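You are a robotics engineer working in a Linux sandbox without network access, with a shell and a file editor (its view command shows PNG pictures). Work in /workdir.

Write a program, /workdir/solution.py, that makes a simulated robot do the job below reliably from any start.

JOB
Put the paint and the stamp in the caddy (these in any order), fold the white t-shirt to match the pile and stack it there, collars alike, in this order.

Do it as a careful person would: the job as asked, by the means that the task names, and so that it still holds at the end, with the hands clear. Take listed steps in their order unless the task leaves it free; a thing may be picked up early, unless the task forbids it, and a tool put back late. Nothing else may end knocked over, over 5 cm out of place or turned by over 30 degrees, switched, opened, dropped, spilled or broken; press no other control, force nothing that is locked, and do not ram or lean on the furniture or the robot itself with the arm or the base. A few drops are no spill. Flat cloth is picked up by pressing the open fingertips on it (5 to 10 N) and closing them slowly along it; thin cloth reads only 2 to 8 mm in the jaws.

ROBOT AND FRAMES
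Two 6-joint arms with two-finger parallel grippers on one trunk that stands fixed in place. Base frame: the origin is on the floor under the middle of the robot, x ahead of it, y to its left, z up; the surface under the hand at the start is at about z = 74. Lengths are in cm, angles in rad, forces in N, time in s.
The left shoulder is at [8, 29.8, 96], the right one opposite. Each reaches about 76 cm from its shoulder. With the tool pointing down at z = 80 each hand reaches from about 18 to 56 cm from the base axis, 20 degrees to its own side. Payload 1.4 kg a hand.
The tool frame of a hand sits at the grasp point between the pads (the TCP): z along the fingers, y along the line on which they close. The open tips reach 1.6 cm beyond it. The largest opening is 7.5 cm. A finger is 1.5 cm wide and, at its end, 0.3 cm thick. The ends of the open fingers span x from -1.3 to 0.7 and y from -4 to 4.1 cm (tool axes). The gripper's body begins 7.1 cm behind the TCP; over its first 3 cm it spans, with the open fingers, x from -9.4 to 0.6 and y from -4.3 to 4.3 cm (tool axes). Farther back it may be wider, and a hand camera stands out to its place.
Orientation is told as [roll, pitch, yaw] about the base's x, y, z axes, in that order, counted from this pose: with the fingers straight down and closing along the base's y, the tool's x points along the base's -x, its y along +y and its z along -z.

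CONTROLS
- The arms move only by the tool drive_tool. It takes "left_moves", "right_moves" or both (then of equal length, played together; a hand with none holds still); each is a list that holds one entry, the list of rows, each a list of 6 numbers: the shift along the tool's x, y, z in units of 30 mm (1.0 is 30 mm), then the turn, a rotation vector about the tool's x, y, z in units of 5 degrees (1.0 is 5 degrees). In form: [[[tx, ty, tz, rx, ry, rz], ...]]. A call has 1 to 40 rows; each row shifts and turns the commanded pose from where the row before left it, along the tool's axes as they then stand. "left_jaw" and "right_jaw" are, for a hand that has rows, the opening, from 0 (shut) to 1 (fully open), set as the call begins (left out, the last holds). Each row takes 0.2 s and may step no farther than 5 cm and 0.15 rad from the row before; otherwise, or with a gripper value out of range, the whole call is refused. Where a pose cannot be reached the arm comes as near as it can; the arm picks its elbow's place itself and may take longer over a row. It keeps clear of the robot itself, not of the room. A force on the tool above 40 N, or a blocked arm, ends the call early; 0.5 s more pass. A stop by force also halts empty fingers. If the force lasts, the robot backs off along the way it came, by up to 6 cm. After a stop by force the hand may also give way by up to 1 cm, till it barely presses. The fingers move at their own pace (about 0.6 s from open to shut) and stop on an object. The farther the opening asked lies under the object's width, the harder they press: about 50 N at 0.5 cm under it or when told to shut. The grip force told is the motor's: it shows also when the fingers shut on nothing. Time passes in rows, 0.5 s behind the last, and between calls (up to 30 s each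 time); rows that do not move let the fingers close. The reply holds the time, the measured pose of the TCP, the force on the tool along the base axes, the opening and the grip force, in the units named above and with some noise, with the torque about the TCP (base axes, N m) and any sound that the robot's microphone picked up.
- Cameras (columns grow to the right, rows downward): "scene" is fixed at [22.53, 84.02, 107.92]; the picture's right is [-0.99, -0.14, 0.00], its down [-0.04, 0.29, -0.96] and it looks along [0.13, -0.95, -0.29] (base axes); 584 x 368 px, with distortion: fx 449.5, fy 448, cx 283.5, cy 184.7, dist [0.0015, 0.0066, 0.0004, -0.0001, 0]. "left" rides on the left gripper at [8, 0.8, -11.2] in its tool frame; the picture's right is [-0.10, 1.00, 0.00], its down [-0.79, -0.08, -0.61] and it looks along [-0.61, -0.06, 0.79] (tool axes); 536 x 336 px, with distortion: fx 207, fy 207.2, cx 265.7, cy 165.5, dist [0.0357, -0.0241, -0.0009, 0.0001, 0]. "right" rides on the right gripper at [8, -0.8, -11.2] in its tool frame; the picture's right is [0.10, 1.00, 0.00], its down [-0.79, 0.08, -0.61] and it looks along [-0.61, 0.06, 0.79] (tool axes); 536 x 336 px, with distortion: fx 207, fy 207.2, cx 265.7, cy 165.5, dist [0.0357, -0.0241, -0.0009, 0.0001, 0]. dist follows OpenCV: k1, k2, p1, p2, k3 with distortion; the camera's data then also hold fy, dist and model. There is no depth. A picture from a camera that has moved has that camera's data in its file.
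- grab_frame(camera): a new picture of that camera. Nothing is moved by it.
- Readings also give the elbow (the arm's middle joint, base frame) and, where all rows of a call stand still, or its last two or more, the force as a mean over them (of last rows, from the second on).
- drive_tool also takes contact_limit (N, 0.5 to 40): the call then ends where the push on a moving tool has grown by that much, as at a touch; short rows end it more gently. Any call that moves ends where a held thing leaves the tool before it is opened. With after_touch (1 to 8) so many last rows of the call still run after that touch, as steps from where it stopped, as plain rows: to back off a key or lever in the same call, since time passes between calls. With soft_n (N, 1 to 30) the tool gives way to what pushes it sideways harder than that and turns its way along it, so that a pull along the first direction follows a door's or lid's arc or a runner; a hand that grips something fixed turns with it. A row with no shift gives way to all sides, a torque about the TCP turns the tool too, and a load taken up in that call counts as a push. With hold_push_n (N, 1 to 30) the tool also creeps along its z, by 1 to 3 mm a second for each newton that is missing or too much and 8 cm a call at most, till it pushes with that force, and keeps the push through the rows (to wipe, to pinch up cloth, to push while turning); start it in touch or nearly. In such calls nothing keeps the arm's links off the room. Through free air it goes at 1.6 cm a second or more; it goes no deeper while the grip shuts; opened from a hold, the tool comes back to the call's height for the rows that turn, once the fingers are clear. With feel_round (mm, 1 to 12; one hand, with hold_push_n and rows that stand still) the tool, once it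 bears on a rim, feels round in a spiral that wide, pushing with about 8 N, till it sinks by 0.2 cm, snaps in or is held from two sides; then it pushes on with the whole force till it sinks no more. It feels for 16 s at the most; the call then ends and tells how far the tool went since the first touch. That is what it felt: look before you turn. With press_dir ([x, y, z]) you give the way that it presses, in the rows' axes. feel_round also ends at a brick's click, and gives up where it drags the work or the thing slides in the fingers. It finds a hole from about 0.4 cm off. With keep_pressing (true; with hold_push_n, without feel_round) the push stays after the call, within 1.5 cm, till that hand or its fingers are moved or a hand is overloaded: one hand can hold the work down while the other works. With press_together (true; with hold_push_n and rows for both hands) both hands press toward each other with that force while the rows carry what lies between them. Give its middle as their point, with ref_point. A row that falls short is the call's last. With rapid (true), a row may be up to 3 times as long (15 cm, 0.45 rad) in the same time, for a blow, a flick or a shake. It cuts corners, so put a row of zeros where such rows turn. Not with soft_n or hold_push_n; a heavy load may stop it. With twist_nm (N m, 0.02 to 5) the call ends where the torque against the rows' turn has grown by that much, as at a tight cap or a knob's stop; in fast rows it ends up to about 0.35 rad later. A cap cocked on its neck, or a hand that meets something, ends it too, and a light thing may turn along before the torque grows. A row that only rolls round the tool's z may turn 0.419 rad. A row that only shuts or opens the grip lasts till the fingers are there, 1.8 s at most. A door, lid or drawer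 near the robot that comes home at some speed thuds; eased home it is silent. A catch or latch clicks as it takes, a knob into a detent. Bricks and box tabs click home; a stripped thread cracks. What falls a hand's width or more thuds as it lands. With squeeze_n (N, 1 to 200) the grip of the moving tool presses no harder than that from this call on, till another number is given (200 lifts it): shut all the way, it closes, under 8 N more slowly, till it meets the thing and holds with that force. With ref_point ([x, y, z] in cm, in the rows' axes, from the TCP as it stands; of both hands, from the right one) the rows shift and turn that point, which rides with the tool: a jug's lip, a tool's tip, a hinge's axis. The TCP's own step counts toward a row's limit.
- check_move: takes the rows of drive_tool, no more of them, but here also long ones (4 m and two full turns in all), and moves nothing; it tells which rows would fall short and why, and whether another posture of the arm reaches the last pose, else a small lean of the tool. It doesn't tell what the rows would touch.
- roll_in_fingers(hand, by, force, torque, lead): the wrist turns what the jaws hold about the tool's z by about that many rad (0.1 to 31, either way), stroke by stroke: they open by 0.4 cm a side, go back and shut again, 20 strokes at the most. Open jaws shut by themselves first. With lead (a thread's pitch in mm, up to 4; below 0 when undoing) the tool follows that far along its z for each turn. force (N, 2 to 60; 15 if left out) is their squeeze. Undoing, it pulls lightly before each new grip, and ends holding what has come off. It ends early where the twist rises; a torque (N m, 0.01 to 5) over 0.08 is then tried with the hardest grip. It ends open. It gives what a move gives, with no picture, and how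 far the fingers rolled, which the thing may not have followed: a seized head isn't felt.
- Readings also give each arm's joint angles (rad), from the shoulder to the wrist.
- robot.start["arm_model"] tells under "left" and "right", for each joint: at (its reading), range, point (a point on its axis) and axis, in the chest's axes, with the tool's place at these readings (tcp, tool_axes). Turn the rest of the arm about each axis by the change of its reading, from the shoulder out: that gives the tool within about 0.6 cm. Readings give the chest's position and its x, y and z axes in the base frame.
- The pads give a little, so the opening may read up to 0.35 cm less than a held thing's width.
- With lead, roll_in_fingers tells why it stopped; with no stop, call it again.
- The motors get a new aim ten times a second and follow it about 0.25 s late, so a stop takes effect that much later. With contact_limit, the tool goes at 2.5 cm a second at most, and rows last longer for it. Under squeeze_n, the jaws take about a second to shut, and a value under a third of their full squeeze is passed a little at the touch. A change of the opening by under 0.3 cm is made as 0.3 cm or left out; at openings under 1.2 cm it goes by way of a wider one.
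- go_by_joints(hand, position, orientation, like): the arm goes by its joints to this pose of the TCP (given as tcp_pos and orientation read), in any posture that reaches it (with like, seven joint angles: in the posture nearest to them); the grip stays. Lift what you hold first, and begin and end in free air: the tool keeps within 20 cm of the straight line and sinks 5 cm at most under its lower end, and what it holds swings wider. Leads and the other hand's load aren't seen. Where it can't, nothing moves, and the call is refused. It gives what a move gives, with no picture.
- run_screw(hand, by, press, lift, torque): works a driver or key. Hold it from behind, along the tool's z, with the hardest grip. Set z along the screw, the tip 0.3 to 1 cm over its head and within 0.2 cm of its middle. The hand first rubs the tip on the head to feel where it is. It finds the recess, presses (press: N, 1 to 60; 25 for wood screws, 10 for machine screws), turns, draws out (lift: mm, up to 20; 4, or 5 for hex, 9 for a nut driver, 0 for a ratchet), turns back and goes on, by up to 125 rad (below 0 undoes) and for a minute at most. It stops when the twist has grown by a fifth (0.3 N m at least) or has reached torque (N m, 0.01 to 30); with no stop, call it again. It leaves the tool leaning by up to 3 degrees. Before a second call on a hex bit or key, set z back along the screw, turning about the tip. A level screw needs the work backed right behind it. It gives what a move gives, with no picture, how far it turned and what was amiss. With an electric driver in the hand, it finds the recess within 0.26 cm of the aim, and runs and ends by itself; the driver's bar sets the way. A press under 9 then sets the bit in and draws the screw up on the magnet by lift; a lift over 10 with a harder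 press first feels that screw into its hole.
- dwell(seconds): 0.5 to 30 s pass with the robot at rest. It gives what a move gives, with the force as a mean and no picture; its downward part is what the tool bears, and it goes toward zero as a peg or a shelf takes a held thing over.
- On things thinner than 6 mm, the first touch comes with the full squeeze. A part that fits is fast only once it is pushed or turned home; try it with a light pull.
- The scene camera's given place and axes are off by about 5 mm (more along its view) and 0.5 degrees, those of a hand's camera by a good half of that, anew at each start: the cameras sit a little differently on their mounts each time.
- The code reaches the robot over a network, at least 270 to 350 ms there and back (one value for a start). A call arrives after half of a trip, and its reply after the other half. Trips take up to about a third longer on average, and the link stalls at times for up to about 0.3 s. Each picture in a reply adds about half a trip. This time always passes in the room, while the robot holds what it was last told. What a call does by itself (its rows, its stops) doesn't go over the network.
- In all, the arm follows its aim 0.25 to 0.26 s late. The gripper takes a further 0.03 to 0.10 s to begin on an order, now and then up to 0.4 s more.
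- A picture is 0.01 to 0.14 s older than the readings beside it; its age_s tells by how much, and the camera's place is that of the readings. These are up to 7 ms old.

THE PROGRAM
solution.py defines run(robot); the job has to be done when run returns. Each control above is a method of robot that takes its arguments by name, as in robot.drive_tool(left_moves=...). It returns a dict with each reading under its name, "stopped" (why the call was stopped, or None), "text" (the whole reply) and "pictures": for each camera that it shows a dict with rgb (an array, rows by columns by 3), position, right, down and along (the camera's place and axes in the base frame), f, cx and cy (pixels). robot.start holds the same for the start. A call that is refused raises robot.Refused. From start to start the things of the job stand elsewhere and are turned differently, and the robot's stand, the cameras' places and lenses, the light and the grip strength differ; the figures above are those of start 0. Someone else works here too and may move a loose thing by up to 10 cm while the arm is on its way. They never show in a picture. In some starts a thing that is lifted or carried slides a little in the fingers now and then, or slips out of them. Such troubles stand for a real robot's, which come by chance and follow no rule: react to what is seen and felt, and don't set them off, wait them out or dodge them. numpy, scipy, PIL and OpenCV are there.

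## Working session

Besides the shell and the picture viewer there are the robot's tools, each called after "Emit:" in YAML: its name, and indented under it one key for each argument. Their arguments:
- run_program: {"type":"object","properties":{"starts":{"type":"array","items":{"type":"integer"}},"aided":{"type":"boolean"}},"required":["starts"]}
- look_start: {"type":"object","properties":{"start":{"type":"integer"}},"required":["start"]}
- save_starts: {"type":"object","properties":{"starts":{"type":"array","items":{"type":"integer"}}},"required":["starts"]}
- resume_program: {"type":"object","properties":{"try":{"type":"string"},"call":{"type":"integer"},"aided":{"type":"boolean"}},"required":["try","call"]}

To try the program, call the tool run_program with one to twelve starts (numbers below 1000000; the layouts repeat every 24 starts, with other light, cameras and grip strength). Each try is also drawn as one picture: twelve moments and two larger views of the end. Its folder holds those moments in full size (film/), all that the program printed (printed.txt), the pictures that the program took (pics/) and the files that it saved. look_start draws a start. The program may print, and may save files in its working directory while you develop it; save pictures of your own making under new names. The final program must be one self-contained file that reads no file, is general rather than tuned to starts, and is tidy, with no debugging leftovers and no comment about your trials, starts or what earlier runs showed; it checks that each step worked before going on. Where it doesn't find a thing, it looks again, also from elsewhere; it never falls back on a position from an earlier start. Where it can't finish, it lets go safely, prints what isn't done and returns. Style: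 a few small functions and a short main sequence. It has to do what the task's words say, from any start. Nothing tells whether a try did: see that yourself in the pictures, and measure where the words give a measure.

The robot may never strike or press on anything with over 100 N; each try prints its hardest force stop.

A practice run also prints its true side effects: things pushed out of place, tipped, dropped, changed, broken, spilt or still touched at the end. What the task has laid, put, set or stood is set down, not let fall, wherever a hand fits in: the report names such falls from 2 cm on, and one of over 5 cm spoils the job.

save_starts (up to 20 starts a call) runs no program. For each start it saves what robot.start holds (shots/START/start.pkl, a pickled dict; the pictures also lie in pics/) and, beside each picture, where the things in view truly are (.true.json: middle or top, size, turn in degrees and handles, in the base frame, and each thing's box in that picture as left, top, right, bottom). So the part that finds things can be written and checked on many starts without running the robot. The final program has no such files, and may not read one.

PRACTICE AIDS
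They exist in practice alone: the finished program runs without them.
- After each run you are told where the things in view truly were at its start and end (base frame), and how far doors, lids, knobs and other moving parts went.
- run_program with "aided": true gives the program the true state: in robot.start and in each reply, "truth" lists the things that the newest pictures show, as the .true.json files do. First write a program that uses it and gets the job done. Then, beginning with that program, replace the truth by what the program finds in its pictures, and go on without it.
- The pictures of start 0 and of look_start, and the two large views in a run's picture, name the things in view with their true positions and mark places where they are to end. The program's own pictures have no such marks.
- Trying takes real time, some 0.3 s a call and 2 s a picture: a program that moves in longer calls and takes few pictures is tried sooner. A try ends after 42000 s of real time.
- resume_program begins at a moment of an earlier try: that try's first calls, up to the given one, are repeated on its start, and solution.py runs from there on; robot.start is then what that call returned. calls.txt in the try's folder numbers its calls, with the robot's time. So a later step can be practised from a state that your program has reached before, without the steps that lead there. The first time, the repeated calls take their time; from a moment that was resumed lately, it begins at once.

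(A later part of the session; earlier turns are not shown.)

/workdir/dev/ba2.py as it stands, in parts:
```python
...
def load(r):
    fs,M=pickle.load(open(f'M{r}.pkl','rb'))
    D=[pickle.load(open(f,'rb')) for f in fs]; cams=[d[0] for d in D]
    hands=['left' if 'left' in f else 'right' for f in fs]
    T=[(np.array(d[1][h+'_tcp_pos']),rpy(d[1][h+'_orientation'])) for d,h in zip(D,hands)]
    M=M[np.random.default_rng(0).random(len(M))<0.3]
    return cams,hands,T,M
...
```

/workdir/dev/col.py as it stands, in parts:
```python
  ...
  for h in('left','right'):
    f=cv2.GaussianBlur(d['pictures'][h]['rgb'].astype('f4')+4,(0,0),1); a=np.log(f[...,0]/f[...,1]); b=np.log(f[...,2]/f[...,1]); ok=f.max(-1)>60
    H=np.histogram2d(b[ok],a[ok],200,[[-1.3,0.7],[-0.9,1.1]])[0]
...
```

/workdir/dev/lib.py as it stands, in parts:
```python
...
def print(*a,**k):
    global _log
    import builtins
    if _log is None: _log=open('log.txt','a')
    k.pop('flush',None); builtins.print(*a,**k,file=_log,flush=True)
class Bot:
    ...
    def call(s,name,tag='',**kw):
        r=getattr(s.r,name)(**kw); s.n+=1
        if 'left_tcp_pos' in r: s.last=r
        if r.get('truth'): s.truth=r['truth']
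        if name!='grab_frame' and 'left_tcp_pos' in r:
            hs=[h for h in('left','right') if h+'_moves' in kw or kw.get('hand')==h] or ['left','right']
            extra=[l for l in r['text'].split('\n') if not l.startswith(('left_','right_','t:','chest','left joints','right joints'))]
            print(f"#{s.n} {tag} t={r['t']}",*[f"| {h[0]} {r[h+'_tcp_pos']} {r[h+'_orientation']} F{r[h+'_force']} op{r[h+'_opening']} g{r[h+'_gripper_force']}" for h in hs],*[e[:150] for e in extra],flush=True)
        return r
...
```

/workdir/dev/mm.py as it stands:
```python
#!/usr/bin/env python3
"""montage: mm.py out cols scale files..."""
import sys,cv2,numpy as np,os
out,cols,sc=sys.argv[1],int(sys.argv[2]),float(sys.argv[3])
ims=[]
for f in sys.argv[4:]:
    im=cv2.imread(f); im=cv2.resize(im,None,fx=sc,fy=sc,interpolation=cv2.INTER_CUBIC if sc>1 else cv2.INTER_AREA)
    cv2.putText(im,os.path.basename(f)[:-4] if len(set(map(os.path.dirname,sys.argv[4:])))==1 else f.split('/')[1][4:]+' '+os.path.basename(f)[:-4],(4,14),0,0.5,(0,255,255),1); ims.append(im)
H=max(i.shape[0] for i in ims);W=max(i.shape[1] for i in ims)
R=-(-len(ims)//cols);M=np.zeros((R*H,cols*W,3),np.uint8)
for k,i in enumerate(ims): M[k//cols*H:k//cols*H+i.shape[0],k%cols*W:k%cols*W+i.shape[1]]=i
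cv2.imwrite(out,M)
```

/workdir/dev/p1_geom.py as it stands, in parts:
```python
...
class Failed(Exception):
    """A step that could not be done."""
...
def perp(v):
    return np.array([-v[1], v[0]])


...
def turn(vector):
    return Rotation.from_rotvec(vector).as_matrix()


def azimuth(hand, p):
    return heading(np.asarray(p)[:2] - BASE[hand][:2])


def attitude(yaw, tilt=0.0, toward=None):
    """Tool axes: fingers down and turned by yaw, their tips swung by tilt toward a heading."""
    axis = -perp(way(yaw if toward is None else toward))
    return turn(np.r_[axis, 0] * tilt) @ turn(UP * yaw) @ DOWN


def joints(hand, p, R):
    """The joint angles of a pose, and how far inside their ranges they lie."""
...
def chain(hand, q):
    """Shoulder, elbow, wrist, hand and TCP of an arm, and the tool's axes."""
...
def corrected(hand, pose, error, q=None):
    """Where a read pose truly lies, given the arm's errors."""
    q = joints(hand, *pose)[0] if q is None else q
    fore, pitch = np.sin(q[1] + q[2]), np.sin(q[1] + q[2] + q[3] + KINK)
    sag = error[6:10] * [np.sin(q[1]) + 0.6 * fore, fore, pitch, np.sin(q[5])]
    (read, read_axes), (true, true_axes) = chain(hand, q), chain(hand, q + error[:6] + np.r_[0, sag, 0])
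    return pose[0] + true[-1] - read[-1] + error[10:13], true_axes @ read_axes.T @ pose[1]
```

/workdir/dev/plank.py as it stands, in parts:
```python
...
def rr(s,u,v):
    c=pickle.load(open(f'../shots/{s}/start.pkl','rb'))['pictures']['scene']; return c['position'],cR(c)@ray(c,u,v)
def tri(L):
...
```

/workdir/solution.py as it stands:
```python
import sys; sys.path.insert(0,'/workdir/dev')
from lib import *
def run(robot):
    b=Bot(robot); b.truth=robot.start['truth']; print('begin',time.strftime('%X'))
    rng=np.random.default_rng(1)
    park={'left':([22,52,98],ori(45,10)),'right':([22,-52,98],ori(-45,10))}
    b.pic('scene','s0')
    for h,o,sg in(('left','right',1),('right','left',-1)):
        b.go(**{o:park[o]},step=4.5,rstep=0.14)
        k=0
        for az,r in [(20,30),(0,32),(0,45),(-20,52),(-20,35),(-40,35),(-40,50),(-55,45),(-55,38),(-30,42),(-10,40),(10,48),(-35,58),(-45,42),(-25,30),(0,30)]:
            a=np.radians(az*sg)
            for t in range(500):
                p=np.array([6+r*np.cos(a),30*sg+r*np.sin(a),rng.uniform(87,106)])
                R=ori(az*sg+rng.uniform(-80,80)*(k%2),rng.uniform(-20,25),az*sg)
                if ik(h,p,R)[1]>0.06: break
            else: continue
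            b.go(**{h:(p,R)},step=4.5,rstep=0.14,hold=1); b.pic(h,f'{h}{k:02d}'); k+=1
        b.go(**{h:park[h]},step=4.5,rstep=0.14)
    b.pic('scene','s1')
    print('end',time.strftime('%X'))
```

View /workdir/dev/v.png

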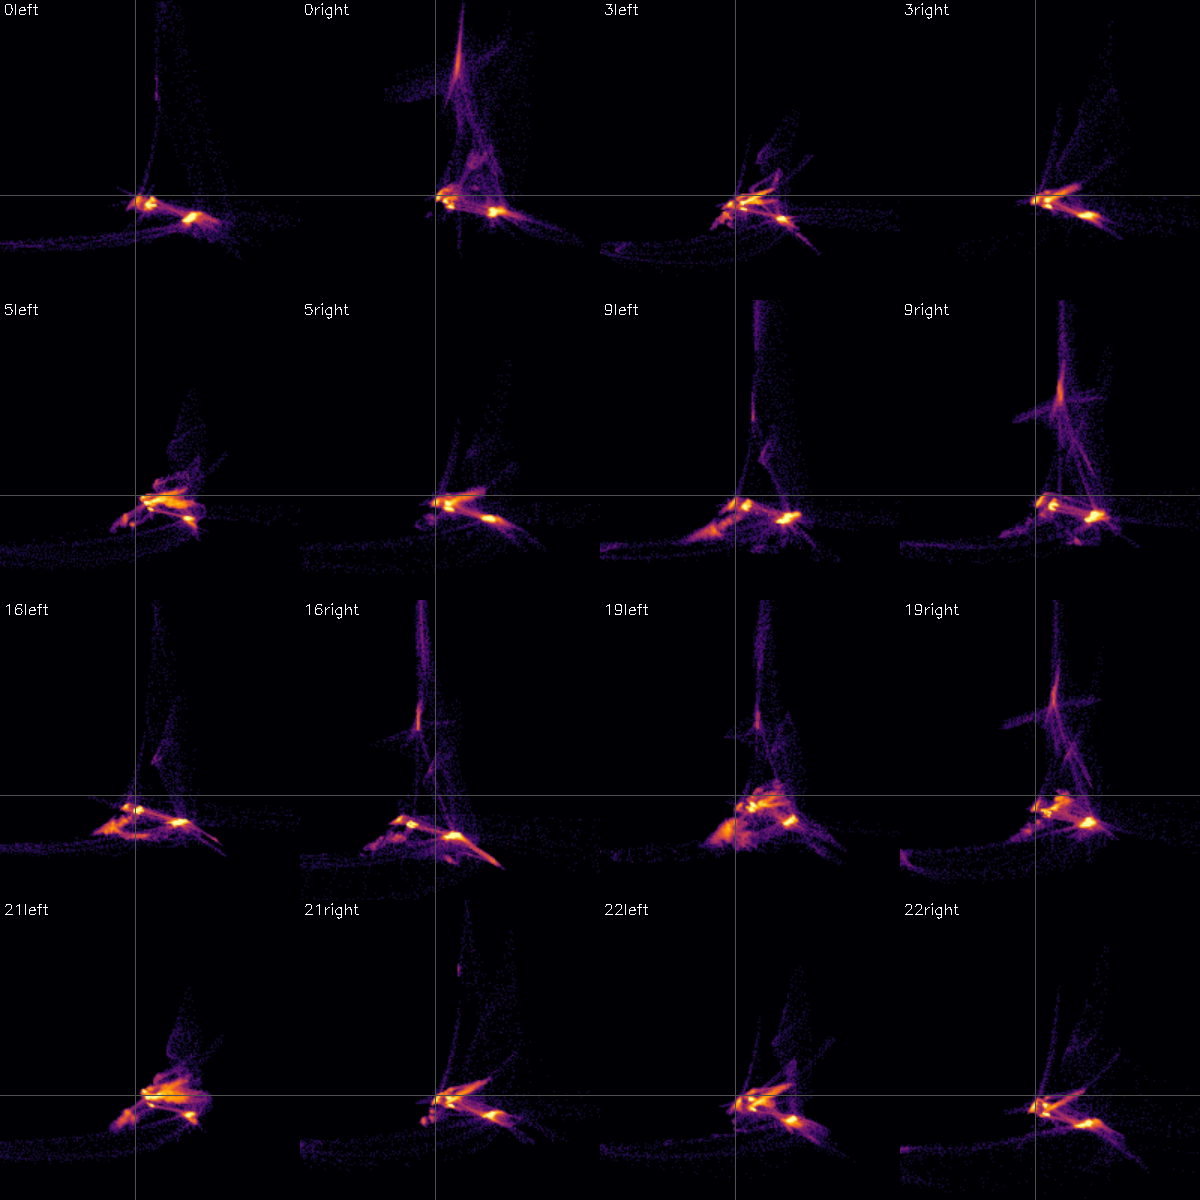

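```bash
cd /workdir/dev; cat > p2_vision.py <<'E'


# ---------------------------------------------------------------- pictures

class View:
    """A picture of a hand camera, with the readings of both arms when it was taken."""

    def __init__(self, rig, hand, picture):
        self.rig, self.hand, self.lens = rig, hand, picture
        self.read = {h: rig.read(h) for h in HANDS}
        self.opening = rig.opening(hand)
        axes = np.column_stack([picture[k] for k in ("right", "down", "along")])
        p, R = self.read[hand]
        self.mount = R.T @ (picture["position"] - p), R.T @ axes
        self.q = joints(hand, p, R)[0]
        rgb = np.asarray(picture["rgb"], np.float32) + 4
        self.shade = np.log(rgb.mean(2))
        self.rgb = cv2.GaussianBlur(rgb, (0, 0), 0.8)
        self.clear = self.unhidden()

    def camera(self, error=None):
        error = self.rig.error[self.hand] if error is None else error
        p, R = corrected(self.hand, self.read[self.hand], error, self.q)
        return p + R @ (self.mount[0] + error[16:]), R @ turn(error[13:16]) @ self.mount[1]

    def pixels(self, points, camera=None):
        """Columns and rows at which points appear; far outside the picture if they don't."""
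        p, R = camera or self.camera()
        c = (points - p) @ R
        x, y = (c[..., i] / np.maximum(c[..., 2], 1e-3) for i in (0, 1))
        k1, k2, p1, p2, k3 = self.lens["dist"]
        r2 = np.minimum(x * x + y * y, 3.0)
        bulge = 1 + r2 * (k1 + r2 * (k2 + r2 * k3))
        u = self.lens["f"] * (x * bulge + 2 * p1 * x * y + p2 * (r2 + 2 * x * x)) + self.lens["cx"]
        v = self.lens["fy"] * (y * bulge + 2 * p2 * x * y + p1 * (r2 + 2 * y * y)) + self.lens["cy"]
        return [np.clip(np.where(c[..., 2] > 0.5, w, -999), -999, 1999).astype(np.float32) for w in (u, v)]

    def unhidden(self):
        """The pixels that show neither this hand's gripper nor either arm."""
        clear = np.ones(self.shade.shape, np.uint8)
        half = self.opening / 2
        solids = [[(x, s * (half + y), z) for x, y, z in
                   [(1, -.3, 2), (-1.6, -.3, 2), (1, .7, 2), (-1.6, .7, 2), (1.2, -.3, -7.5), (1.2, 3.6, -6.4),
                    (-9.6, -.3, -6.4), (-9.6, 3.6, -6.4)]] for s in (-1, 1)]
        solids.append([(x, y, z) for x in (1.2, -9.6) for y in (-5.4, 5.4) for z in (-6.6, -14)])
        for solid in solids:
            outline = np.column_stack(self.pixels(np.array(solid), self.mount))
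            cv2.fillConvexPoly(clear, cv2.convexHull(outline.astype(np.int32)), 0)
        camera = self.camera()
        for hand in HANDS:
            links, R = chain(hand, joints(hand, *self.read[hand])[0])
            links = np.vstack([BASE[hand] - 10 * UP, links[:-1], links[-1] - R @ [3, 0, 4]])
            links = links[:3] if hand == self.hand else links
            for ball in np.linspace(links[:-1], links[1:], 8).reshape(-1, 3):
                depth = (ball - camera[0]) @ camera[1][:, 2]
                if depth > 7:
                    u, v = self.pixels(ball, camera)
                    stretch = np.linalg.norm(ball - camera[0]) / depth
                    cv2.circle(clear, (int(u), int(v)), int(6.5 * self.lens["f"] * min(stretch, 2) / depth), 0, -1)
        return cv2.erode(clear, np.ones((7, 7), np.uint8), borderValue=0)

    def hues(self):
        """Log red/green, log blue/green and log brightness, the first two counted from the table's."""
        red, green, blue = np.log(self.rgb).transpose(2, 0, 1)
        cast = self.rig.cast[self.hand]
        return np.dstack([red - green - cast[0], blue - green - cast[1], np.log(self.rgb.max(2))])

    def sample(self, image, points, camera=None):
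        return cv2.remap(image.astype(np.float32), *self.pixels(points, camera), cv2.INTER_LINEAR)


def bare(hues):
    red, blue, light = np.moveaxis(hues, -1, 0)
    return (red > -0.13) & (red < 0.3) & (abs(blue - 0.33 * red) < 0.075) & (light > 4.0)


def white(hues):
    red, blue, light = np.moveaxis(hues, -1, 0)
    return (red < -0.17) & (red > -0.55) & (abs(blue + 0.09) < 0.12) & (light > 4.1)


def yellow(hues):
    red, blue, light = np.moveaxis(hues, -1, 0)
    return (blue < -0.55) & (red < -0.1) & (light > 3.6)


def teal(hues):
    red, blue, light = np.moveaxis(hues, -1, 0)
    return (red < -0.75) & (blue > -0.1) & (light > 3.4)


def scarlet(hues):
    red, blue, light = np.moveaxis(hues, -1, 0)
    return (red > 0.55) & (blue < 0.25) & (light > 4.2)


def wooden(hues):
    red, blue, light = np.moveaxis(hues, -1, 0)
    return (blue < -0.42) & (red > -0.16) & (red < 0.4) & (light > 3.9)


def colour_cast(views):
    """The table's hue in a camera: the reddest of the commonest hues."""
    hues = np.vstack([v.hues()[v.clear > 0] for v in views])
    hues = hues[hues[:, 2] > 4.2]
    edges = np.arange(-0.8, 1.2, 0.02)
    count = ndimage.gaussian_filter(np.histogram2d(hues[:, 0], hues[:, 1], (edges, edges))[0], 1)
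    peaks = np.argwhere((count == ndimage.maximum_filter(count, 7)) & (count > 0.15 * count.max()))
    return edges[peaks[np.argmax(peaks.sum(1))]] + 0.01


class Grid:
    """A raster on the table: rows run along x, columns along y."""

    def __init__(self, low, high, cell):
        self.low, self.cell = np.asarray(low, float), cell
        axes = [np.arange(a, b, cell) for a, b in zip(low, high)]
        self.xy = np.stack(np.meshgrid(*axes, indexing="ij"), -1)

    def points(self, height=0.0):
        return np.dstack([self.xy, np.full(self.xy.shape[:2], TABLE + height)])

    def place(self, index):
        return self.low + np.asarray(index) * self.cell

    def value(self, image, xy):
        index = np.moveaxis((np.asarray(xy, float) - self.low) / self.cell, -1, 0)
        flat = ndimage.map_coordinates(image.astype(np.float32), index.reshape(2, -1), order=1)
        return flat.reshape(index.shape[1:])

    def disc(self, radius):
        size = 2 * int(round(radius / self.cell)) + 1
        return cv2.getStructuringElement(cv2.MORPH_ELLIPSE, (size, size))

    def opened(self, mask, radius):
        return cv2.morphologyEx(mask.astype(np.uint8), cv2.MORPH_OPEN, self.disc(radius)) > 0

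    def closed(self, mask, radius):
        return cv2.morphologyEx(mask.astype(np.uint8), cv2.MORPH_CLOSE, self.disc(radius)) > 0

    def distance(self, mask):
        """Distance to the outline of a mask: negative inside it."""
        return (ndimage.distance_transform_edt(~mask) - ndimage.distance_transform_edt(mask)) * self.cell


def largest(mask):
    labels, count = ndimage.label(mask)
    return labels == 1 + np.argmax(np.bincount(labels.ravel())[1:]) if count else mask


def from_above(views, grid, height):
    """The hues on a level plane, each from the view that shows it best, and where there is one."""
    points = grid.points(height)
    best, hues = np.zeros(points.shape[:2], np.float32), np.zeros(points.shape, np.float32)
    for view in views:
        camera = view.camera()
        ray = points - camera[0]
        worth = (view.sample(view.clear, points, camera) > 0.99) * ray[..., 2] ** 2 / (ray ** 2).sum(-1) ** 1.5
        seen = view.sample(view.hues(), points, camera)
        better = (worth > best) & (seen[..., 2] > 3.4)
        hues[better], best[better] = seen[better], worth[better]
    return hues, best > 0


# ---------------------------------------------------------------- calibration on the table's grain

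def grain(view, grid):
    """The table's fine grain as a view shows it from above, and where it does."""
    points, camera = grid.points(), view.camera()
    usable = cv2.erode((bare(view.hues()) & (view.clear > 0)).astype(np.uint8), np.ones((5, 5), np.uint8))
    steep = np.linalg.norm(points - camera[0], axis=-1) < 2.2 * (camera[0][2] - TABLE)
    mask = ((view.sample(usable, points, camera) > 0.99) & steep).astype(np.float32)

    def mean(image, sigma):
        return cv2.GaussianBlur(image * mask, (0, 0), sigma) / (cv2.GaussianBlur(mask, (0, 0), sigma) + 1e-3)

    shade = view.sample(view.shade, points, camera)
    fine = cv2.GaussianBlur((shade - mean(shade, 3)) * mask, (0, 0), 0.7)
    return fine / (np.sqrt(mean(fine ** 2, 6)) + 1e-3) * mask, cv2.blur(mask, (25, 25))


def matches(first, second, search):
    """Raster places of patches of grain in one view, and where they lie in another."""
    (a, a_cover), (b, b_cover), half = first, second, 12
    found = []
    for i, j in np.argwhere((a_cover[::16, ::16] > 0.95) & (b_cover[::16, ::16] > 0.7)) * 16:
        reach = half + search
        if min(i, j, a.shape[0] - 1 - i, a.shape[1] - 1 - j) < reach:
            continue
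        fit = cv2.matchTemplate(b[i - reach:i + reach + 1, j - reach:j + reach + 1],
                                a[i - half:i + half + 1, j - half:j + half + 1], cv2.TM_CCORR)
        r, c = np.unravel_index(np.argmax(fit), fit.shape)
        if 0 < min(r, c) and max(r, c) < 2 * search and fit[r, c] > 0.3 * (2 * half + 1) ** 2:
            peak = [(up - down) / (2 * (2 * fit[r, c] - up - down))
                    for down, up in (fit[[r - 1, r + 1], c], fit[r, [c - 1, c + 1]])]
            found.append([i, j, i + r - search + peak[0], j + c - search + peak[1]])
    found = np.array(found).reshape(-1, 4)
    if len(found) < 9:
        return found[:0]
    agreed = cv2.findHomography(found[:, :2], found[:, 2:], cv2.RANSAC, 1.2)[1].ravel() > 0
    return found[agreed] if agreed.sum() >= 9 else found[:0]


def calibrate(rig, views, search):
    """Fit the errors of both arms so that all views agree on the grain; return what is left over."""
    grid = Grid((-5, -90), (95, 70), 0.25)
    grains, cameras = [grain(v, grid) for v in views], [v.camera() for v in views]
    pairs, rays = [], []
    for i in range(len(views)):
        for j in range(i):
            found = matches(grains[i], grains[j], int(search / grid.cell))
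            for match in found[::max(1, len(found) // 12)]:
                pairs.append((i, j))
                rays.append([(at(grid.place(index), 0) - cameras[k][0]) @ cameras[k][1]
                             for k, index in ((i, match[:2]), (j, match[2:]))])
    pairs, rays = np.array(pairs).reshape(-1, 2), np.array(rays)
    sides = np.array([HANDS.index(v.hand) for v in views])
    if len(pairs) < 100 or np.count_nonzero(sides[pairs[:, 0]] != sides[pairs[:, 1]]) < 20:
        return np.inf

    def misfit(x):
        errors = dict(zip(HANDS, x.reshape(2, -1) * ERROR_SIZE))
        p, R = map(np.array, zip(*[v.camera(errors[v.hand]) for v in views]))
        d = np.einsum("nkij,nkj->nki", R[pairs], rays)
        spots = p[pairs][..., :2] + d[..., :2] * ((TABLE - p[pairs][..., 2]) / d[..., 2])[..., None]
        rest = [corrected(h, (BASE[h] + [35, 0, -12], DOWN), errors[h])[0] - BASE[h] - [35, 0, -12] for h in HANDS]
        return np.r_[(spots[:, 0] - spots[:, 1]).ravel() / 0.5, x, np.ravel(rest) / 0.5]

    x = np.concatenate([rig.error[h] / ERROR_SIZE for h in HANDS])
    fit = least_squares(misfit, x, loss="soft_l1", max_nfev=15)
    rig.error = dict(zip(HANDS, fit.x.reshape(2, -1) * ERROR_SIZE))
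    return 0.5 * np.median(np.linalg.norm(fit.fun[:2 * len(pairs)].reshape(-1, 2), axis=1))
E
cat > p3_rig.py <<'E'


# ---------------------------------------------------------------- moving

class Rig:
    """The robot, steered by world poses: pairs of a TCP and the tool's axes."""

    def __init__(self, robot):
        self.robot, self.now = robot, robot.start
        self.error = {h: np.zeros(len(ERROR_SIZE)) for h in HANDS}
        self.cast = {h: np.zeros(2) for h in HANDS}
        self.aim = {h: self.read(h) for h in HANDS}

    def read(self, hand):
        R = Rotation.from_euler("xyz", self.now[hand + "_orientation"]).as_matrix() @ DOWN
        return np.array(self.now[hand + "_tcp_pos"], float), R

    def pose(self, hand):
        return corrected(hand, self.read(hand), self.error[hand])

    def opening(self, hand):
        return self.now[hand + "_opening"]

    def as_read(self, hand, pose):
        p, R = pose
        for _ in range(3):
            q, Q = corrected(hand, (p, R), self.error[hand])
            p, R = p + pose[0] - q, pose[1] @ Q.T @ R
        return p, R

    def room(self, hand, pose):
        """Above zero where the arm can take a pose, clear of the shelf that it stands on."""
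        p, R = self.as_read(hand, pose)
        gaps = []
        for part, size in (([0, 0, 0], 4.5), ([8, 0, -11.2], 3.5), ([-8, 0, -8], 5.5), ([-4.4, 0, -12], 6.5)):
            x, y, z = p + R @ part
            gaps.append(np.linalg.norm(np.maximum([x - 16, abs(y) - 43.5, z - 86], 0)) - size)
        return min(joints(hand, p, R)[1], min(gaps) / 10)

    def look(self, hand):
        return View(self, hand, self.robot.grab_frame(camera=hand)["pictures"][hand])

    def drive(self, paths, jaws=None, pressing=False, **options):
        """Play lists of read poses, one row for each; tell whether they ran to their end."""
        count = max(map(len, paths.values()))
        options.update({h + "_jaw": float(np.clip(width / 7.5, 0, 1)) for h, width in (jaws or {}).items()})
        for first in range(0, count, 40):
            for hand, path in paths.items():
                rows = []
                for k in range(first, min(first + 40, count)):
                    (p, R), (q, Q) = self.aim[hand], path[min(k, len(path) - 1)]
                    spin = Rotation.from_matrix(R.T @ Q).as_rotvec(degrees=True)
                    rows.append(np.r_[R.T @ (q - p) / 3, spin / 5].tolist())
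                    self.aim[hand] = q, Q
                options[hand + "_moves"] = [rows]
            self.now = self.robot.drive_tool(**options)
            whole = not self.now["stopped"] and "out of reach" not in self.now["text"]
            for hand in paths:
                if not whole or "hold_push_n" in options:
                    self.aim[hand] = self.read(hand)
                elif not pressing:
                    self.aim[hand] = between(self.aim[hand], self.read(hand), 0.4)
            if not whole:
                return False
        return True

    def move(self, goals, step=3.0, swing=0.12, hold=0, **options):
        """Take hands in step through their lists of world poses, along straight lines."""
        legs = {h: [self.aim[h]] + [self.as_read(h, pose) for pose in poses] for h, poses in goals.items()}
        paths = {h: [] for h in goals}
        for k in range(min(map(len, legs.values())) - 1):
            rows = max(rows_for(leg[k], leg[k + 1], step, swing) for leg in legs.values())
            for hand, leg in legs.items():
                paths[hand] += [between(leg[k], leg[k + 1], (i + 1) / rows) for i in range(rows)]
        return self.drive({h: path + path[-1:] * hold for h, path in paths.items()}, **options)

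    def travel(self, goals, height=13.0, **options):
        """Take empty hands to world poses by their joints, over whatever stands on the table."""
        paths = {}
        for hand, goal in goals.items():
            stops = [self.aim[hand], self.as_read(hand, goal)]
            for end, where in ((stops[0], 1), (stops[-1], -1)):
                if end[0][2] < TABLE + height and np.linalg.norm((stops[0][0] - stops[-1][0])[:2]) > 3:
                    stops.insert(where, raised(hand, end, TABLE + height))
            paths[hand] = sum((by_joints(hand, a, b) for a, b in zip(stops, stops[1:])), [])
        return self.drive(paths, **options)

    def settle(self, goals, within=0.25):
        """Make up for what friction holds the hands back by."""
        for _ in range(2):
            off = {h: [goal] for h, goal in goals.items() if np.linalg.norm(self.pose(h)[0] - goal[0]) > within}
            if not off:
                return
            self.aim.update({h: self.read(h) for h in off})
            self.move(off)

    def grip(self, jaws, rows=3, **options):
        return self.drive({h: [self.aim[h]] * rows for h in jaws}, jaws, pressing=True, **options)


def between(a, b, share):
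    spin = Rotation.from_matrix(a[1].T @ b[1]).as_rotvec()
    return a[0] + share * (b[0] - a[0]), a[1] @ turn(share * spin)


def rows_for(a, b, step, swing):
    angle = Rotation.from_matrix(a[1].T @ b[1]).magnitude()
    return max(1, int(np.ceil(max(np.linalg.norm(b[0] - a[0]) / step, angle / swing))))


def raised(hand, pose, z):
    """A pose straight above another, leaning outward as far as the arm needs for it."""
    p = np.array([*pose[0][:2], z])
    axis = np.r_[-perp(way(azimuth(hand, p))), 0]
    poses = [(p, turn(axis * lean) @ pose[1]) for lean in np.arange(0, 0.9, 0.05)]
    return next((pose for pose in poses if joints(hand, *pose)[1] > 0.03), poses[-1])


def by_joints(hand, a, b):
    """Rows from one pose to another along which the joints turn evenly."""
    qa, qb = joints(hand, *a)[0], joints(hand, *b)[0]
    if rows_for(a, b, 20, 0.5) == 1:
        rows = rows_for(a, b, 4, 0.14)
        return [between(a, b, (i + 1) / rows) for i in range(rows)]
    for rows in range(rows_for(a, b, 4.5, 0.14), 200):
        path = [a] + [(p[-1], R) for p, R in (chain(hand, q) for q in np.linspace(qa, qb, rows + 1)[1:-1])] + [b]
        path = [(np.array([*p[:2], max(p[2], min(a[0][2], b[0][2]))]), R) for p, R in path]
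        if all(rows_for(s, t, 4.8, 0.145) == 1 for s, t in zip(path, path[1:])):
            return path[1:]
    raise Failed("no way for the arm")


def outlook(hand, swing, radius, height, yaw=0.0, tilt=0.0):
    """A pose given round an arm's base, in degrees that count toward the robot's middle."""
    swing, yaw = np.radians([swing, swing + yaw]) * (1 if hand == "right" else -1)
    return at(BASE[hand][:2] + radius * way(swing), height), attitude(yaw, np.radians(tilt), swing)


def parked(hand):
    return outlook(hand, -10 if hand == "left" else -35, 24, 26)
E
cat > p4_survey.py <<'E'


# ---------------------------------------------------------------- the first look round

TOUR = [(-10, 30, 27, 0, 0), (5, 44, 19, -55, 3), (20, 57, 17, 0, 30), (30, 45, 15, 65, 5),
        (35, 30, 27, 0, 0), (52, 50, 15, -30, 12), (55, 36, 25, -65, 0), (45, 33, 16, 20, -15)]
WIDE_TOUR = [(-30, 43, 20, 50, 2), (-45, 30, 27, 0, 0), (-80, 34, 25, 0, 0)]


def survey(rig):
    """Look the table over with both hands and calibrate the arms on these pictures."""
    views = []
    rig.travel({h: parked(h) for h in HANDS}, jaws={h: 7.5 for h in HANDS})
    for hand in HANDS:
        for stop in TOUR[::-1] + WIDE_TOUR if hand == "right" else TOUR:
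            rig.travel({hand: outlook(hand, *stop)})
            views.append(rig.look(hand))
        rig.travel({hand: parked(hand)})
        rig.cast[hand] = colour_cast([v for v in views if v.hand == hand])
    for search in (5.5, 2.5):
        left_over = calibrate(rig, views, search)
    return views, left_over
E
cat > devtools.py <<'E'


# ---- development only
import time as _time, pickle as _pickle, builtins as _b, os as _os
np.set_printoptions(precision=2, suppress=True, linewidth=200)
def log(*a):
    with open('log.txt','a') as f: _b.print(*a,file=f)
class Spy:
    def __init__(s,robot):
        s._r=robot; s.start=robot.start; s.Refused=robot.Refused; s.n=0; s.t0=_time.time(); s.truth=robot.start.get('truth'); s.rig=None; s.tag=''
    def __getattr__(s,name):
        def f(**kw):
            r=getattr(s._r,name)(**kw); s.n+=1
            if r.get('truth'): s.truth=r['truth']
            if 'left_tcp_pos' in r:
                hs=[h for h in HANDS if h+'_moves' in kw] or HANDS
                extra=[l[:170] for l in r['text'].split('\n') if not l.startswith(('left_','right_','t:','chest','left joints','right joints'))]
                def P(h):
                    R=Rotation.from_euler('xyz',r[h+'_orientation']).as_matrix()@DOWN
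                    return corrected(h,(np.array(r[h+'_tcp_pos']),R),s.rig.error[h])[0] if s.rig else 0
                import inspect
                who='/'.join(fr.function for fr in inspect.stack(0)[1:7][::-1] if fr.function not in('drive','run','<module>','f'))
                log(f"#{s.n} t={r['t']} w={_time.time()-s.t0:.0f} {who[-40:]}",*[f"| {h[0]} {P(h)} F{r[h+'_force']} o{r[h+'_opening']} g{r[h+'_gripper_force']}" for h in hs],*extra)
            return r
        return f
    def shirt(s):
        for t in s.truth or []:
            if t['name'].startswith('white'): return t
def _strip(o):
    import copy
    return o
def save(name,obj):
    class P(_pickle.Pickler):
        def persistent_id(s,o):
            return 'robot' if isinstance(o,Spy) else None
        def reducer_override(s,o):
            if type(o).__module__==Rig.__module__ and not isinstance(o,type) and hasattr(o,'__dict__') and not callable(o):
                d=dict(o.__dict__)
                if isinstance(o,View):
                    for k in('shade','rgb','clear'): d.pop(k)
                if isinstance(o,Rig): d['now']={k:v for k,v in d['now'].items() if k!='pictures'}
                return (dict,(),None,None,iter(list(d.items())+[('__cls__',type(o).__name__)]))
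            return NotImplemented
    with open(name+'.pkl','wb') as f: P(f).dump(obj)
def load(path,robot=None):
    class U(_pickle.Unpickler):
        def persistent_load(s,pid): return robot
    memo={}; views=[]
    def fix(o):
        if id(o) in memo: return memo[id(o)]
        if isinstance(o,dict) and '__cls__' in o:
            c=globals()[o['__cls__']]; n=c.__new__(c); memo[id(o)]=n
            n.__dict__.update({k:fix(v) for k,v in o.items() if k!='__cls__'})
            if c is View: views.append(n)
            return n
        if isinstance(o,dict): return {k:fix(v) for k,v in o.items()}
        if isinstance(o,(list,tuple)): return type(o)(fix(v) for v in o)
        return o
    raw=U(open(path,'rb')).load(); out=fix(raw)
    for v in views:
        rgb=np.asarray(v.lens['rgb'],np.float32)+4; v.shade=np.log(rgb.mean(2)); v.rgb=cv2.GaussianBlur(rgb,(0,0),0.8); v.clear=v.unhidden()
    return out
def show(hues,seen=None):
    """hue raster -> BGR picture with x up, y left"""
    r,b,l=np.moveaxis(hues,-1,0); c=np.stack([b+0.1,0*r,r+0.36],-1); c=np.exp(c-c.max(-1,keepdims=True)+l[...,None])
    im=np.clip(c*1.15,0,255).astype('u1')
    if seen is not None: im[~seen]=0
    return np.ascontiguousarray(im[::-1,::-1])
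def topx(grid,xy):
    i,j=(np.asarray(xy)[:2]-grid.low)/grid.cell; H,W=grid.xy.shape[:2]
    return int(round(W-1-j)),int(round(H-1-i))
def gridlines(im,grid,step=10):
    hi=grid.xy[-1,-1]
    for x in np.arange(np.ceil(grid.low[0]/step)*step,hi[0],step):
        for y in np.arange(np.ceil(grid.low[1]/step)*step,hi[1],step):
            cv2.circle(im,topx(grid,(x,y)),1,(0,0,0),-1)
        cv2.putText(im,f'{x:.0f}',(0,topx(grid,(x,0))[1]+4),0,.35,(0,255,0))
    for y in np.arange(np.ceil(grid.low[1]/step)*step,hi[1],step): cv2.putText(im,f'{y:.0f}',(topx(grid,(0,y))[0]-8,im.shape[0]-3),0,.35,(0,255,0))
    return im
def snap(rig,cam,name):
    cv2.imwrite(name+'.png',rig.robot.grab_frame(camera=cam)['pictures'][cam]['rgb'][:,:,::-1])
E
cat > build.sh <<'E'
#!/bin/bash
# build.sh exp.py : core + dev tools + experiment -> solution.py ; core.py for offline use
cd /workdir/dev; cat p[0-9]*.py devtools.py > core.py; cat core.py ${1:-/dev/null} > ../solution.py; python3 -m py_compile ../solution.py
E
chmod +x build.sh
cat > e1.py <<'E'

def run(robot):
    robot=Spy(robot); rig=Rig(robot); robot.rig=rig
    t=_time.process_time()
    views,left=survey(rig); log('left over',left,'cpu',_time.process_time()-t)
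    for h in HANDS: log(h,rig.error[h]/ERROR_SIZE)
    save('survey',(rig,views))
    grid=Grid((-15,-100),(100,75),0.35)
    hues,seen=from_above(views,grid,0)
    cv2.imwrite('top.png',gridlines(show(hues,seen),grid))
    free=grid.distance(~bare(hues))
    for h in HANDS:
        d=np.linalg.norm(grid.xy-BASE[h][:2],axis=-1)
        for r in (36,48,58):
            ok=(free>9)&(grid.xy[...,0]>30)&(abs(d-r)<1.5)&(abs(grid.xy[...,1]-BASE[h][1]*0.3)<40)
            if not ok.any(): continue
            xy=grid.xy[ok][np.argmax(free[ok])]; yaw=azimuth(h,xy)
            tilt=next(t for t in np.arange(0,0.8,0.05) if min(rig.room(h,(at(xy,z),attitude(yaw,t))) for z in(0,4))>0.05)
            R=attitude(yaw,tilt); z0=TIP*np.cos(tilt)+0.5*np.sin(tilt)
            rig.travel({h:(at(xy,z0+2),R)}); rig.settle({h:(at(xy,z0+2),R)})
            log('touch',h,xy,tilt,'z0',z0)
            for dz in(0.6,0,-0.4,-0.8,-1.2,-1.6):
                rig.move({h:[(at(xy,z0+dz),R)]},pressing=True,hold=2)
                log('   cmd',dz,'got',rig.pose(h)[0]-at(xy,z0),rig.now[h+'_mean force'])
                if rig.now[h+'_mean force'][2]>20: break
        rig.travel({h:parked(h)})
E
./build.sh e1.py
```

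```text
(no output)
```

Emit:
run_program:
  starts: [0,3,5,7,21,22,19]

```text
start 0: the program ran to its end; ended at 144 s after 83 calls; force stops 0; side effects: none; picture: runs/008_start0/film.png
truly, at the start (base frame, cm): paint middle [44.8, 23.9, 78.7], turned 163.0 degrees; caddy top [38.0, 33.5, 74.4], turned -90.0 degrees; stamp middle [54.6, 10.1, 77.1], turned -127.0 degrees; white t-shirt middle [32.8, -11.3, 76.2], its own corners (two of the hem, then the upper outer ends) [[27.3, -12.0, 74.3], [33.4, -10.9, 74.2], [34.0, -18.2, 74.1], [32.2, 1.0, 74.2]], the middle of its top edge [38.3, -9.4, 74.2], 22% lying open; caddy middle [38.0, 33.5, 75.7], turned -90.0 degrees; folded yellow t-shirt middle [44.7, -33.7, 77.1], turned -68.0 degrees; folded yellow t-shirt middle [45.6, -32.9, 75.0], turned -71.0 degrees
truly, at the end (base frame, cm): paint middle [44.8, 23.9, 78.7], turned 163.0 degrees; stamp middle [54.6, 10.1, 77.1], turned -127.0 degrees; white t-shirt middle [32.8, -11.3, 76.2], its own corners (two of the hem, then the upper outer ends) [[27.3, -12.0, 74.3], [33.4, -10.9, 74.2], [34.0, -18.2, 74.1], [32.2, 1.0, 74.2]], the middle of its top edge [38.3, -9.4, 74.2], 22% lying open; caddy middle [38.0, 33.5, 75.7], turned -90.0 degrees; folded yellow t-shirt middle [44.7, -33.7, 77.1], turned -68.0 degrees; folded yellow t-shirt middle [45.6, -32.9, 75.0], turned -71.0 degrees

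start 3: the program ran to its end; ended at 142 s after 85 calls; force stops 0; side effects: none; picture: runs/008_start3/film.png
truly, at the start (base frame, cm): paint middle [25.0, -18.2, 78.7], turned 130.0 degrees; caddy top [61.2, -6.7, 74.4], turned -135.0 degrees; stamp middle [37.1, -11.1, 77.1], turned -105.0 degrees; white t-shirt middle [31.0, -41.6, 76.2], its own corners (two of the hem, then the upper outer ends) [[26.4, -38.5, 74.3], [31.7, -41.6, 74.2], [27.5, -47.6, 74.1], [38.5, -31.8, 74.2]], the middle of its top edge [36.4, -43.6, 74.2], 22% lying open; folded yellow t-shirt middle [5.5, -54.9, 77.1], turned -158.0 degrees; folded yellow t-shirt middle [6.4, -55.2, 75.0], turned -160.0 degrees; caddy middle [61.2, -6.7, 75.7], turned -135.0 degrees
truly, at the end (base frame, cm): paint middle [25.0, -18.2, 78.7], turned 130.0 degrees; caddy top [61.2, -6.7, 74.4], turned -135.0 degrees; stamp middle [37.1, -11.1, 77.1], turned -105.0 degrees; white t-shirt middle [31.0, -41.6, 76.2], its own corners (two of the hem, then the upper outer ends) [[26.4, -38.5, 74.3], [31.7, -41.6, 74.2], [27.5, -47.6, 74.1], [38.5, -31.8, 74.2]], the middle of its top edge [36.4, -43.6, 74.2], 22% lying open; folded yellow t-shirt middle [5.5, -54.9, 77.1], turned -158.0 degrees; folded yellow t-shirt middle [6.4, -55.2, 75.0], turned -160.0 degrees

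start 5: the program ran to its end; ended at 138 s after 83 calls; force stops 0; side effects: none; picture: runs/008_start5/film.png
truly, at the start (base frame, cm): paint middle [58.7, -29.8, 78.7], turned -118.0 degrees; caddy top [50.7, -20.2, 74.4], turned -131.0 degrees; stamp middle [48.9, -4.6, 77.1], turned 37.0 degrees; white t-shirt middle [28.9, -30.5, 76.2], its own corners (two of the hem, then the upper outer ends) [[23.5, -29.3, 74.3], [29.6, -30.3, 74.2], [27.7, -37.4, 74.1], [32.4, -18.7, 74.2]], the middle of its top edge [34.7, -30.5, 74.2], 22% lying open; caddy middle [50.7, -20.2, 75.7], turned -131.0 degrees; folded yellow t-shirt middle [6.5, -51.1, 77.1], turned -128.0 degrees; folded yellow t-shirt middle [8.0, -51.3, 75.0], turned -131.0 degrees
truly, at the end (base frame, cm): paint middle [58.7, -29.8, 78.7], turned -118.0 degrees; caddy top [50.7, -20.2, 74.4], turned -131.0 degrees; stamp middle [48.9, -4.6, 77.1], turned 37.0 degrees; white t-shirt middle [28.9, -30.5, 76.2], its own corners (two of the hem, then the upper outer ends) [[23.5, -29.3, 74.3], [29.6, -30.3, 74.2], [27.7, -37.4, 74.1], [32.4, -18.7, 74.2]], the middle of its top edge [34.7, -30.5, 74.2], 22% lying open; folded yellow t-shirt middle [6.5, -51.1, 77.1], turned -128.0 degrees; folded yellow t-shirt middle [8.0, -51.3, 75.0], turned -131.0 degrees; caddy middle [50.7, -20.2, 75.7], turned -131.0 degrees

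start 7: the program ran to its end; ended at 131 s after 75 calls; force stops 0; side effects: none; picture: runs/008_start7/film.png
truly, at the start (base frame, cm): paint middle [33.0, -22.5, 78.7], turned -42.0 degrees; caddy top [65.9, -27.4, 74.4], turned -28.0 degrees; stamp middle [49.2, -17.6, 77.1], turned -179.0 degrees; white t-shirt middle [34.8, -37.2, 76.2], its own corners (two of the hem, then the upper outer ends) [[29.3, -36.6, 74.3], [35.4, -37.0, 74.2], [34.4, -44.2, 74.1], [37.0, -25.1, 74.2]], the middle of its top edge [40.5, -36.6, 74.2], 22% lying open; folded yellow t-shirt middle [18.8, -47.7, 77.1], turned -149.0 degrees; folded yellow t-shirt middle [19.4, -48.4, 75.0], turned -152.0 degrees; caddy middle [65.9, -27.4, 75.7], turned -28.0 degrees
truly, at the end (base frame, cm): paint middle [33.0, -22.5, 78.7], turned -42.0 degrees; caddy top [65.9, -27.4, 74.4], turned -28.0 degrees; stamp middle [49.2, -17.6, 77.1], turned -179.0 degrees; white t-shirt middle [34.8, -37.2, 76.2], its own corners (two of the hem, then the upper outer ends) [[29.3, -36.6, 74.3], [35.4, -37.0, 74.2], [34.4, -44.2, 74.1], [37.0, -25.1, 74.2]], the middle of its top edge [40.5, -36.6, 74.2], 22% lying open; folded yellow t-shirt middle [18.8, -47.7, 77.1], turned -149.0 degrees; folded yellow t-shirt middle [19.4, -48.4, 75.0], turned -152.0 degrees

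start 21: the program ran to its end; ended at 124 s after 74 calls; force stops 0; side effects: none; picture: runs/008_start21/film.png
truly, at the start (base frame, cm): paint middle [31.0, -26.2, 78.7], turned -114.0 degrees; caddy top [59.3, -25.6, 74.4], turned -36.0 degrees; stamp middle [44.4, -7.5, 77.1], turned -173.0 degrees; white t-shirt middle [29.5, -40.7, 76.2], its own corners (two of the hem, then the upper outer ends) [[24.3, -39.0, 74.3], [30.2, -40.6, 74.2], [27.7, -47.5, 74.1], [34.2, -29.4, 74.2]], the middle of its top edge [35.3, -41.3, 74.2], 22% lying open; caddy middle [59.3, -25.6, 75.7], turned -36.0 degrees; folded yellow t-shirt middle [9.7, -64.1, 77.1], turned -127.0 degrees; folded yellow t-shirt middle [11.3, -64.2, 75.0], turned -130.0 degrees
truly, at the end (base frame, cm): paint middle [31.0, -26.2, 78.7], turned -114.0 degrees; caddy top [59.3, -25.6, 74.4], turned -36.0 degrees; stamp middle [44.4, -7.5, 77.1], turned -173.0 degrees; white t-shirt middle [29.5, -40.7, 76.2], its own corners (two of the hem, then the upper outer ends) [[24.3, -39.0, 74.3], [30.2, -40.6, 74.2], [27.7, -47.5, 74.1], [34.2, -29.4, 74.2]], the middle of its top edge [35.3, -41.3, 74.2], 22% lying open; folded yellow t-shirt middle [9.7, -64.1, 77.1], turned -127.0 degrees; folded yellow t-shirt middle [11.3, -64.2, 75.0], turned -130.0 degrees; caddy middle [59.3, -25.6, 75.7], turned -36.0 degrees

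start 22: the program ran to its end; ended at 115 s after 66 calls; force stops 0; side effects: none; picture: runs/008_start22/film.png
truly, at the start (base frame, cm): paint middle [53.1, -24.9, 78.7], turned 130.0 degrees; caddy top [42.4, -6.9, 74.4], turned 48.0 degrees; stamp middle [46.7, -27.4, 77.1], turned 51.0 degrees; white t-shirt middle [32.2, -40.0, 76.2], its own corners (two of the hem, then the upper outer ends) [[27.2, -37.6, 74.3], [32.9, -40.0, 74.2], [29.5, -46.5, 74.1], [38.3, -29.3, 74.2]], the middle of its top edge [37.8, -41.3, 74.2], 22% lying open; caddy middle [42.4, -6.9, 75.7], turned 48.0 degrees; folded yellow t-shirt middle [15.1, -57.6, 77.1], turned -129.0 degrees; folded yellow t-shirt middle [16.6, -57.8, 75.0], turned -131.0 degrees
truly, at the end (base frame, cm): paint middle [53.1, -24.9, 78.7], turned 130.0 degrees; caddy top [42.4, -6.9, 74.4], turned 48.0 degrees; stamp middle [46.7, -27.4, 77.1], turned 51.0 degrees; white t-shirt middle [32.2, -40.0, 76.2], its own corners (two of the hem, then the upper outer ends) [[27.2, -37.6, 74.3], [32.9, -40.0, 74.2], [29.5, -46.5, 74.1], [38.3, -29.3, 74.2]], the middle of its top edge [37.8, -41.3, 74.2], 22% lying open; folded yellow t-shirt middle [15.1, -57.6, 77.1], turned -129.0 degrees; folded yellow t-shirt middle [16.6, -57.8, 75.0], turned -131.0 degrees

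start 19: the program ran to its end; ended at 127 s after 75 calls; force stops 0; side effects: none; picture: runs/008_start19/film.png
truly, at the start (base frame, cm): paint middle [34.2, 38.6, 78.7], turned -176.0 degrees; caddy top [43.9, 32.5, 74.4], turned 24.0 degrees; stamp middle [29.2, 11.8, 77.1], turned 91.0 degrees; white t-shirt middle [50.4, 3.7, 76.2], its own corners (two of the hem, then the upper outer ends) [[46.2, 0.0, 74.3], [50.6, 4.3, 74.2], [55.3, -1.3, 74.1], [42.9, 13.4, 74.2]], the middle of its top edge [53.7, 8.3, 74.2], 22% lying open; folded yellow t-shirt middle [47.0, -21.1, 77.1], turned -73.0 degrees; folded yellow t-shirt middle [47.9, -20.0, 75.0], turned -75.0 degrees; caddy middle [43.9, 32.5, 75.7], turned 24.0 degrees
truly, at the end (base frame, cm): paint middle [34.2, 38.6, 78.7], turned -176.0 degrees; caddy top [43.9, 32.5, 74.4], turned 24.0 degrees; stamp middle [29.2, 11.8, 77.1], turned 91.0 degrees; white t-shirt middle [50.4, 3.7, 76.2], its own corners (two of the hem, then the upper outer ends) [[46.2, 0.0, 74.3], [50.6, 4.3, 74.2], [55.3, -1.3, 74.1], [42.9, 13.4, 74.2]], the middle of its top edge [53.7, 8.3, 74.2], 22% lying open; caddy middle [43.9, 32.5, 75.7], turned 24.0 degrees; folded yellow t-shirt middle [47.0, -21.1, 77.1], turned -73.0 degrees; folded yellow t-shirt middle [47.9, -20.0, 75.0], turned -75.0 degrees
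```

```bash
cd /workdir; grep -h 'left over' runs/008*/log.txt; grep -h -E 'out of|stopped' runs/008*/log.txt | cut -c1-260 | head -12; for s in 0 5 19; do grep -E '^(left|right|touch|   cmd)' runs/008_start$s/log.txt | awk '/^touch/{n++} n<=2 || n==5 || n==6' | cut -c1-150; done; dev/mm.py dev/v.png 3 1 runs/008_start{3,5,7,21,22,19}/top.png
```

```text
left over 0.1226354750290364 cpu 4.538371087
left over 0.17017778347660553 cpu 5.085391062
left over 0.1270204616278225 cpu 4.266130054
left over 0.13161677256741613 cpu 5.176207038
left over 0.14017041158263852 cpu 4.901061782
left over 0.15740661152746452 cpu 5.0605208180000005
left over 0.14162341547945045 cpu 4.963521677
left over 0.1226354750290364 cpu 4.538371087
left [-0.1  -0.17 -0.72  0.53 -0.07  0.72  0.5  -0.65  1.03 -0.58  0.12  0.14 -0.14  0.07 -1.38 -0.23 -0.62  0.87  0.79]
right [ 0.23 -1.97 -0.28 -0.1  -0.24 -0.11  0.75 -0.13  0.31 -0.26 -0.16  0.02 -0.63 -0.19 -0.29 -0.15 -0.7   1.22  0.15]
touch left [36.1 12.7] 0.0 z0 1.6
   cmd 0.6 got [-0.09  0.11  0.54] [0.14, -0.11, 0.71]
   cmd 0 got [-0.03  0.07  0.02] [0.57, 0.35, 2.39]
   cmd -0.4 got [-0.03  0.06 -0.01] [0.11, 0.41, 5.19]
   cmd -0.8 got [-0.04  0.06 -0.03] [0.9, 0.3, 6.48]
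   cmd -1.2 got [-0.02  0.06 -0.06] [-0.19, 0.43, 8.18]
   cmd -1.6 got [-0.02  0.04 -0.09] [-2.22, 2.2, 10.98]
touch left [51.5  48.75] 0.05 z0 1.6229900012672853
   cmd 0.6 got [0.15 0.03 0.65] [-0.86, -0.39, 1.0]
   cmd 0 got [0.13 0.02 0.02] [2.45, 1.47, 1.63]
   cmd -0.4 got [ 0.14  0.01 -0.01] [2.24, 0.92, 3.45]
   cmd -0.8 got [ 0.13  0.03 -0.03] [2.45, 1.27, 3.89]
   cmd -1.2 got [ 0.13  0.03 -0.06] [-0.7, -0.08, 5.06]
   cmd -1.6 got [ 0.13  0.03 -0.09] [-1.81, -0.21, 5.61]
touch right [61.65 -9.35] 0.5 z0 1.643844868326698
   cmd 0.6 got [0.14 0.15 1.44] [-5.18, -2.01, 0.91]
   cmd 0 got [0.07 0.04 0.74] [-4.39, -1.41, 0.83]
   cmd -0.4 got [0.21 0.15 0.49] [1.47, 0.37, 0.27]
   cmd -0.8 got [0.21 0.13 0.12] [-0.84, -0.63, 0.72]
   cmd -1.2 got [ 0.21  0.13 -0.34] [-2.78, -0.93, 1.21]
   cmd -1.6 got [ 0.34  0.17 -0.45] [-0.44, -0.41, 2.03]
left over 0.15740661152746452 cpu 5.0605208180000005
left [ 0.24  0.32 -2.86  1.06 -0.14 -0.76  0.48 -1.51  0.79 -0.46  0.09 -0.02 -0.46  0.15 -3.08 -0.13  2.72  0.8  -0.18]
right [ 0.6   1.38 -0.22  0.53 -0.04 -0.    0.09 -0.05  1.21 -0.18  0.23 -0.16  0.76  0.58 -2.25  0.1   2.18 -0.34 -0.69]
touch left [36.8  -8.65] 0.05 z0 1.6229900012672853
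   cmd 0.6 got [-0.04 -0.12  0.8 ] [-3.14, 4.46, 1.74]
   cmd 0 got [-0.05 -0.13  0.77] [-2.59, 3.33, 3.52]
   cmd -0.4 got [-0.05 -0.14  0.76] [-0.15, 0.09, 4.11]
   cmd -0.8 got [-0.05 -0.15  0.74] [1.1, -1.24, 5.99]
   cmd -1.2 got [-0.06 -0.16  0.71] [0.55, -0.52, 6.79]
   cmd -1.6 got [-0.06 -0.15  0.67] [2.35, -2.62, 7.49]
touch left [61.65  9.2 ] 0.45 z0 1.6581981308198983
   cmd 0.6 got [0.07 0.02 0.81] [-0.74, 0.31, 1.03]
   cmd 0 got [0.02 0.   0.2 ] [-5.4, 1.77, 1.45]
   cmd -0.4 got [0.04 0.   0.23] [1.95, -0.84, 2.43]
   cmd -0.8 got [ 0.05 -0.01  0.2 ] [0.03, -0.01, 3.55]
   cmd -1.2 got [ 0.01 -0.04  0.18] [-0.53, 0.54, 5.05]
   cmd -1.6 got [ 0.01 -0.04  0.15] [-0.88, 0.5, 6.09]
touch right [ 59.55 -48.9 ] 0.35000000000000003 z0 1.674445244283532
   cmd 0.6 got [-0.04  0.05  0.52] [4.01, -1.37, -0.2]
   cmd 0 got [ 0.14 -0.04  0.49] [-0.37, 0.04, 1.27]
   cmd -0.4 got [ 0.15 -0.02  0.35] [-0.12, -0.19, 2.57]
   cmd -0.8 got [ 0.15 -0.02  0.31] [-6.13, 1.94, 2.83]
   cmd -1.2 got [ 0.15 -0.03  0.3 ] [-2.12, 0.27, 4.23]
   cmd -1.6 got [ 0.14 -0.08  0.27] [-1.77, 1.28, 5.49]
left over 0.17017778347660553 cpu 5.085391062
left [ 1.29 -1.83 -0.52  0.88 -1.19 -0.71  1.29 -0.46  0.06 -0.07  0.39  0.21 -0.34 -0.78 -1.58  0.34 -0.18 -0.98  1.51]
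right [-0.34 -0.51 -0.23  1.24  0.68 -0.32  0.85 -0.06  0.54  0.09  0.63 -0.3  -0.48  0.3  -0.64  0.1  -1.16 -0.27 -0.37]
touch left [64.8  38.25] 0.45 z0 1.6581981308198983
   cmd 0.6 got [0.13 0.08 0.67] [-0.82, -0.01, 1.05]
   cmd 0 got [0.16 0.08 0.32] [2.35, 0.73, 0.61]
   cmd -0.4 got [ 0.1   0.12 -0.09] [2.99, 0.33, -0.15]
   cmd -0.8 got [ 0.17  0.13 -0.45] [3.55, 0.59, 1.22]
   cmd -1.2 got [ 0.18  0.13 -0.48] [3.41, 0.31, 3.24]
   cmd -1.6 got [ 0.16  0.1  -0.52] [-3.32, -0.14, 3.39]
touch right [ 37.85 -48.9 ] 0.0 z0 1.6
   cmd 0.6 got [-0.01 -0.05  0.6 ] [0.03, -0.49, 0.47]
   cmd 0 got [-0.08 -0.02 -0.01] [-0.88, 0.64, 0.9]
   cmd -0.4 got [-0.03 -0.02 -0.37] [-0.14, 0.03, 2.14]
   cmd -0.8 got [-0.03 -0.03 -0.41] [-1.45, 0.73, 3.7]
   cmd -1.2 got [-0.03 -0.04 -0.46] [-1.62, 0.9, 5.27]
   cmd -1.6 got [-0.02 -0.03 -0.51] [-0.29, 0.28, 6.36]
```

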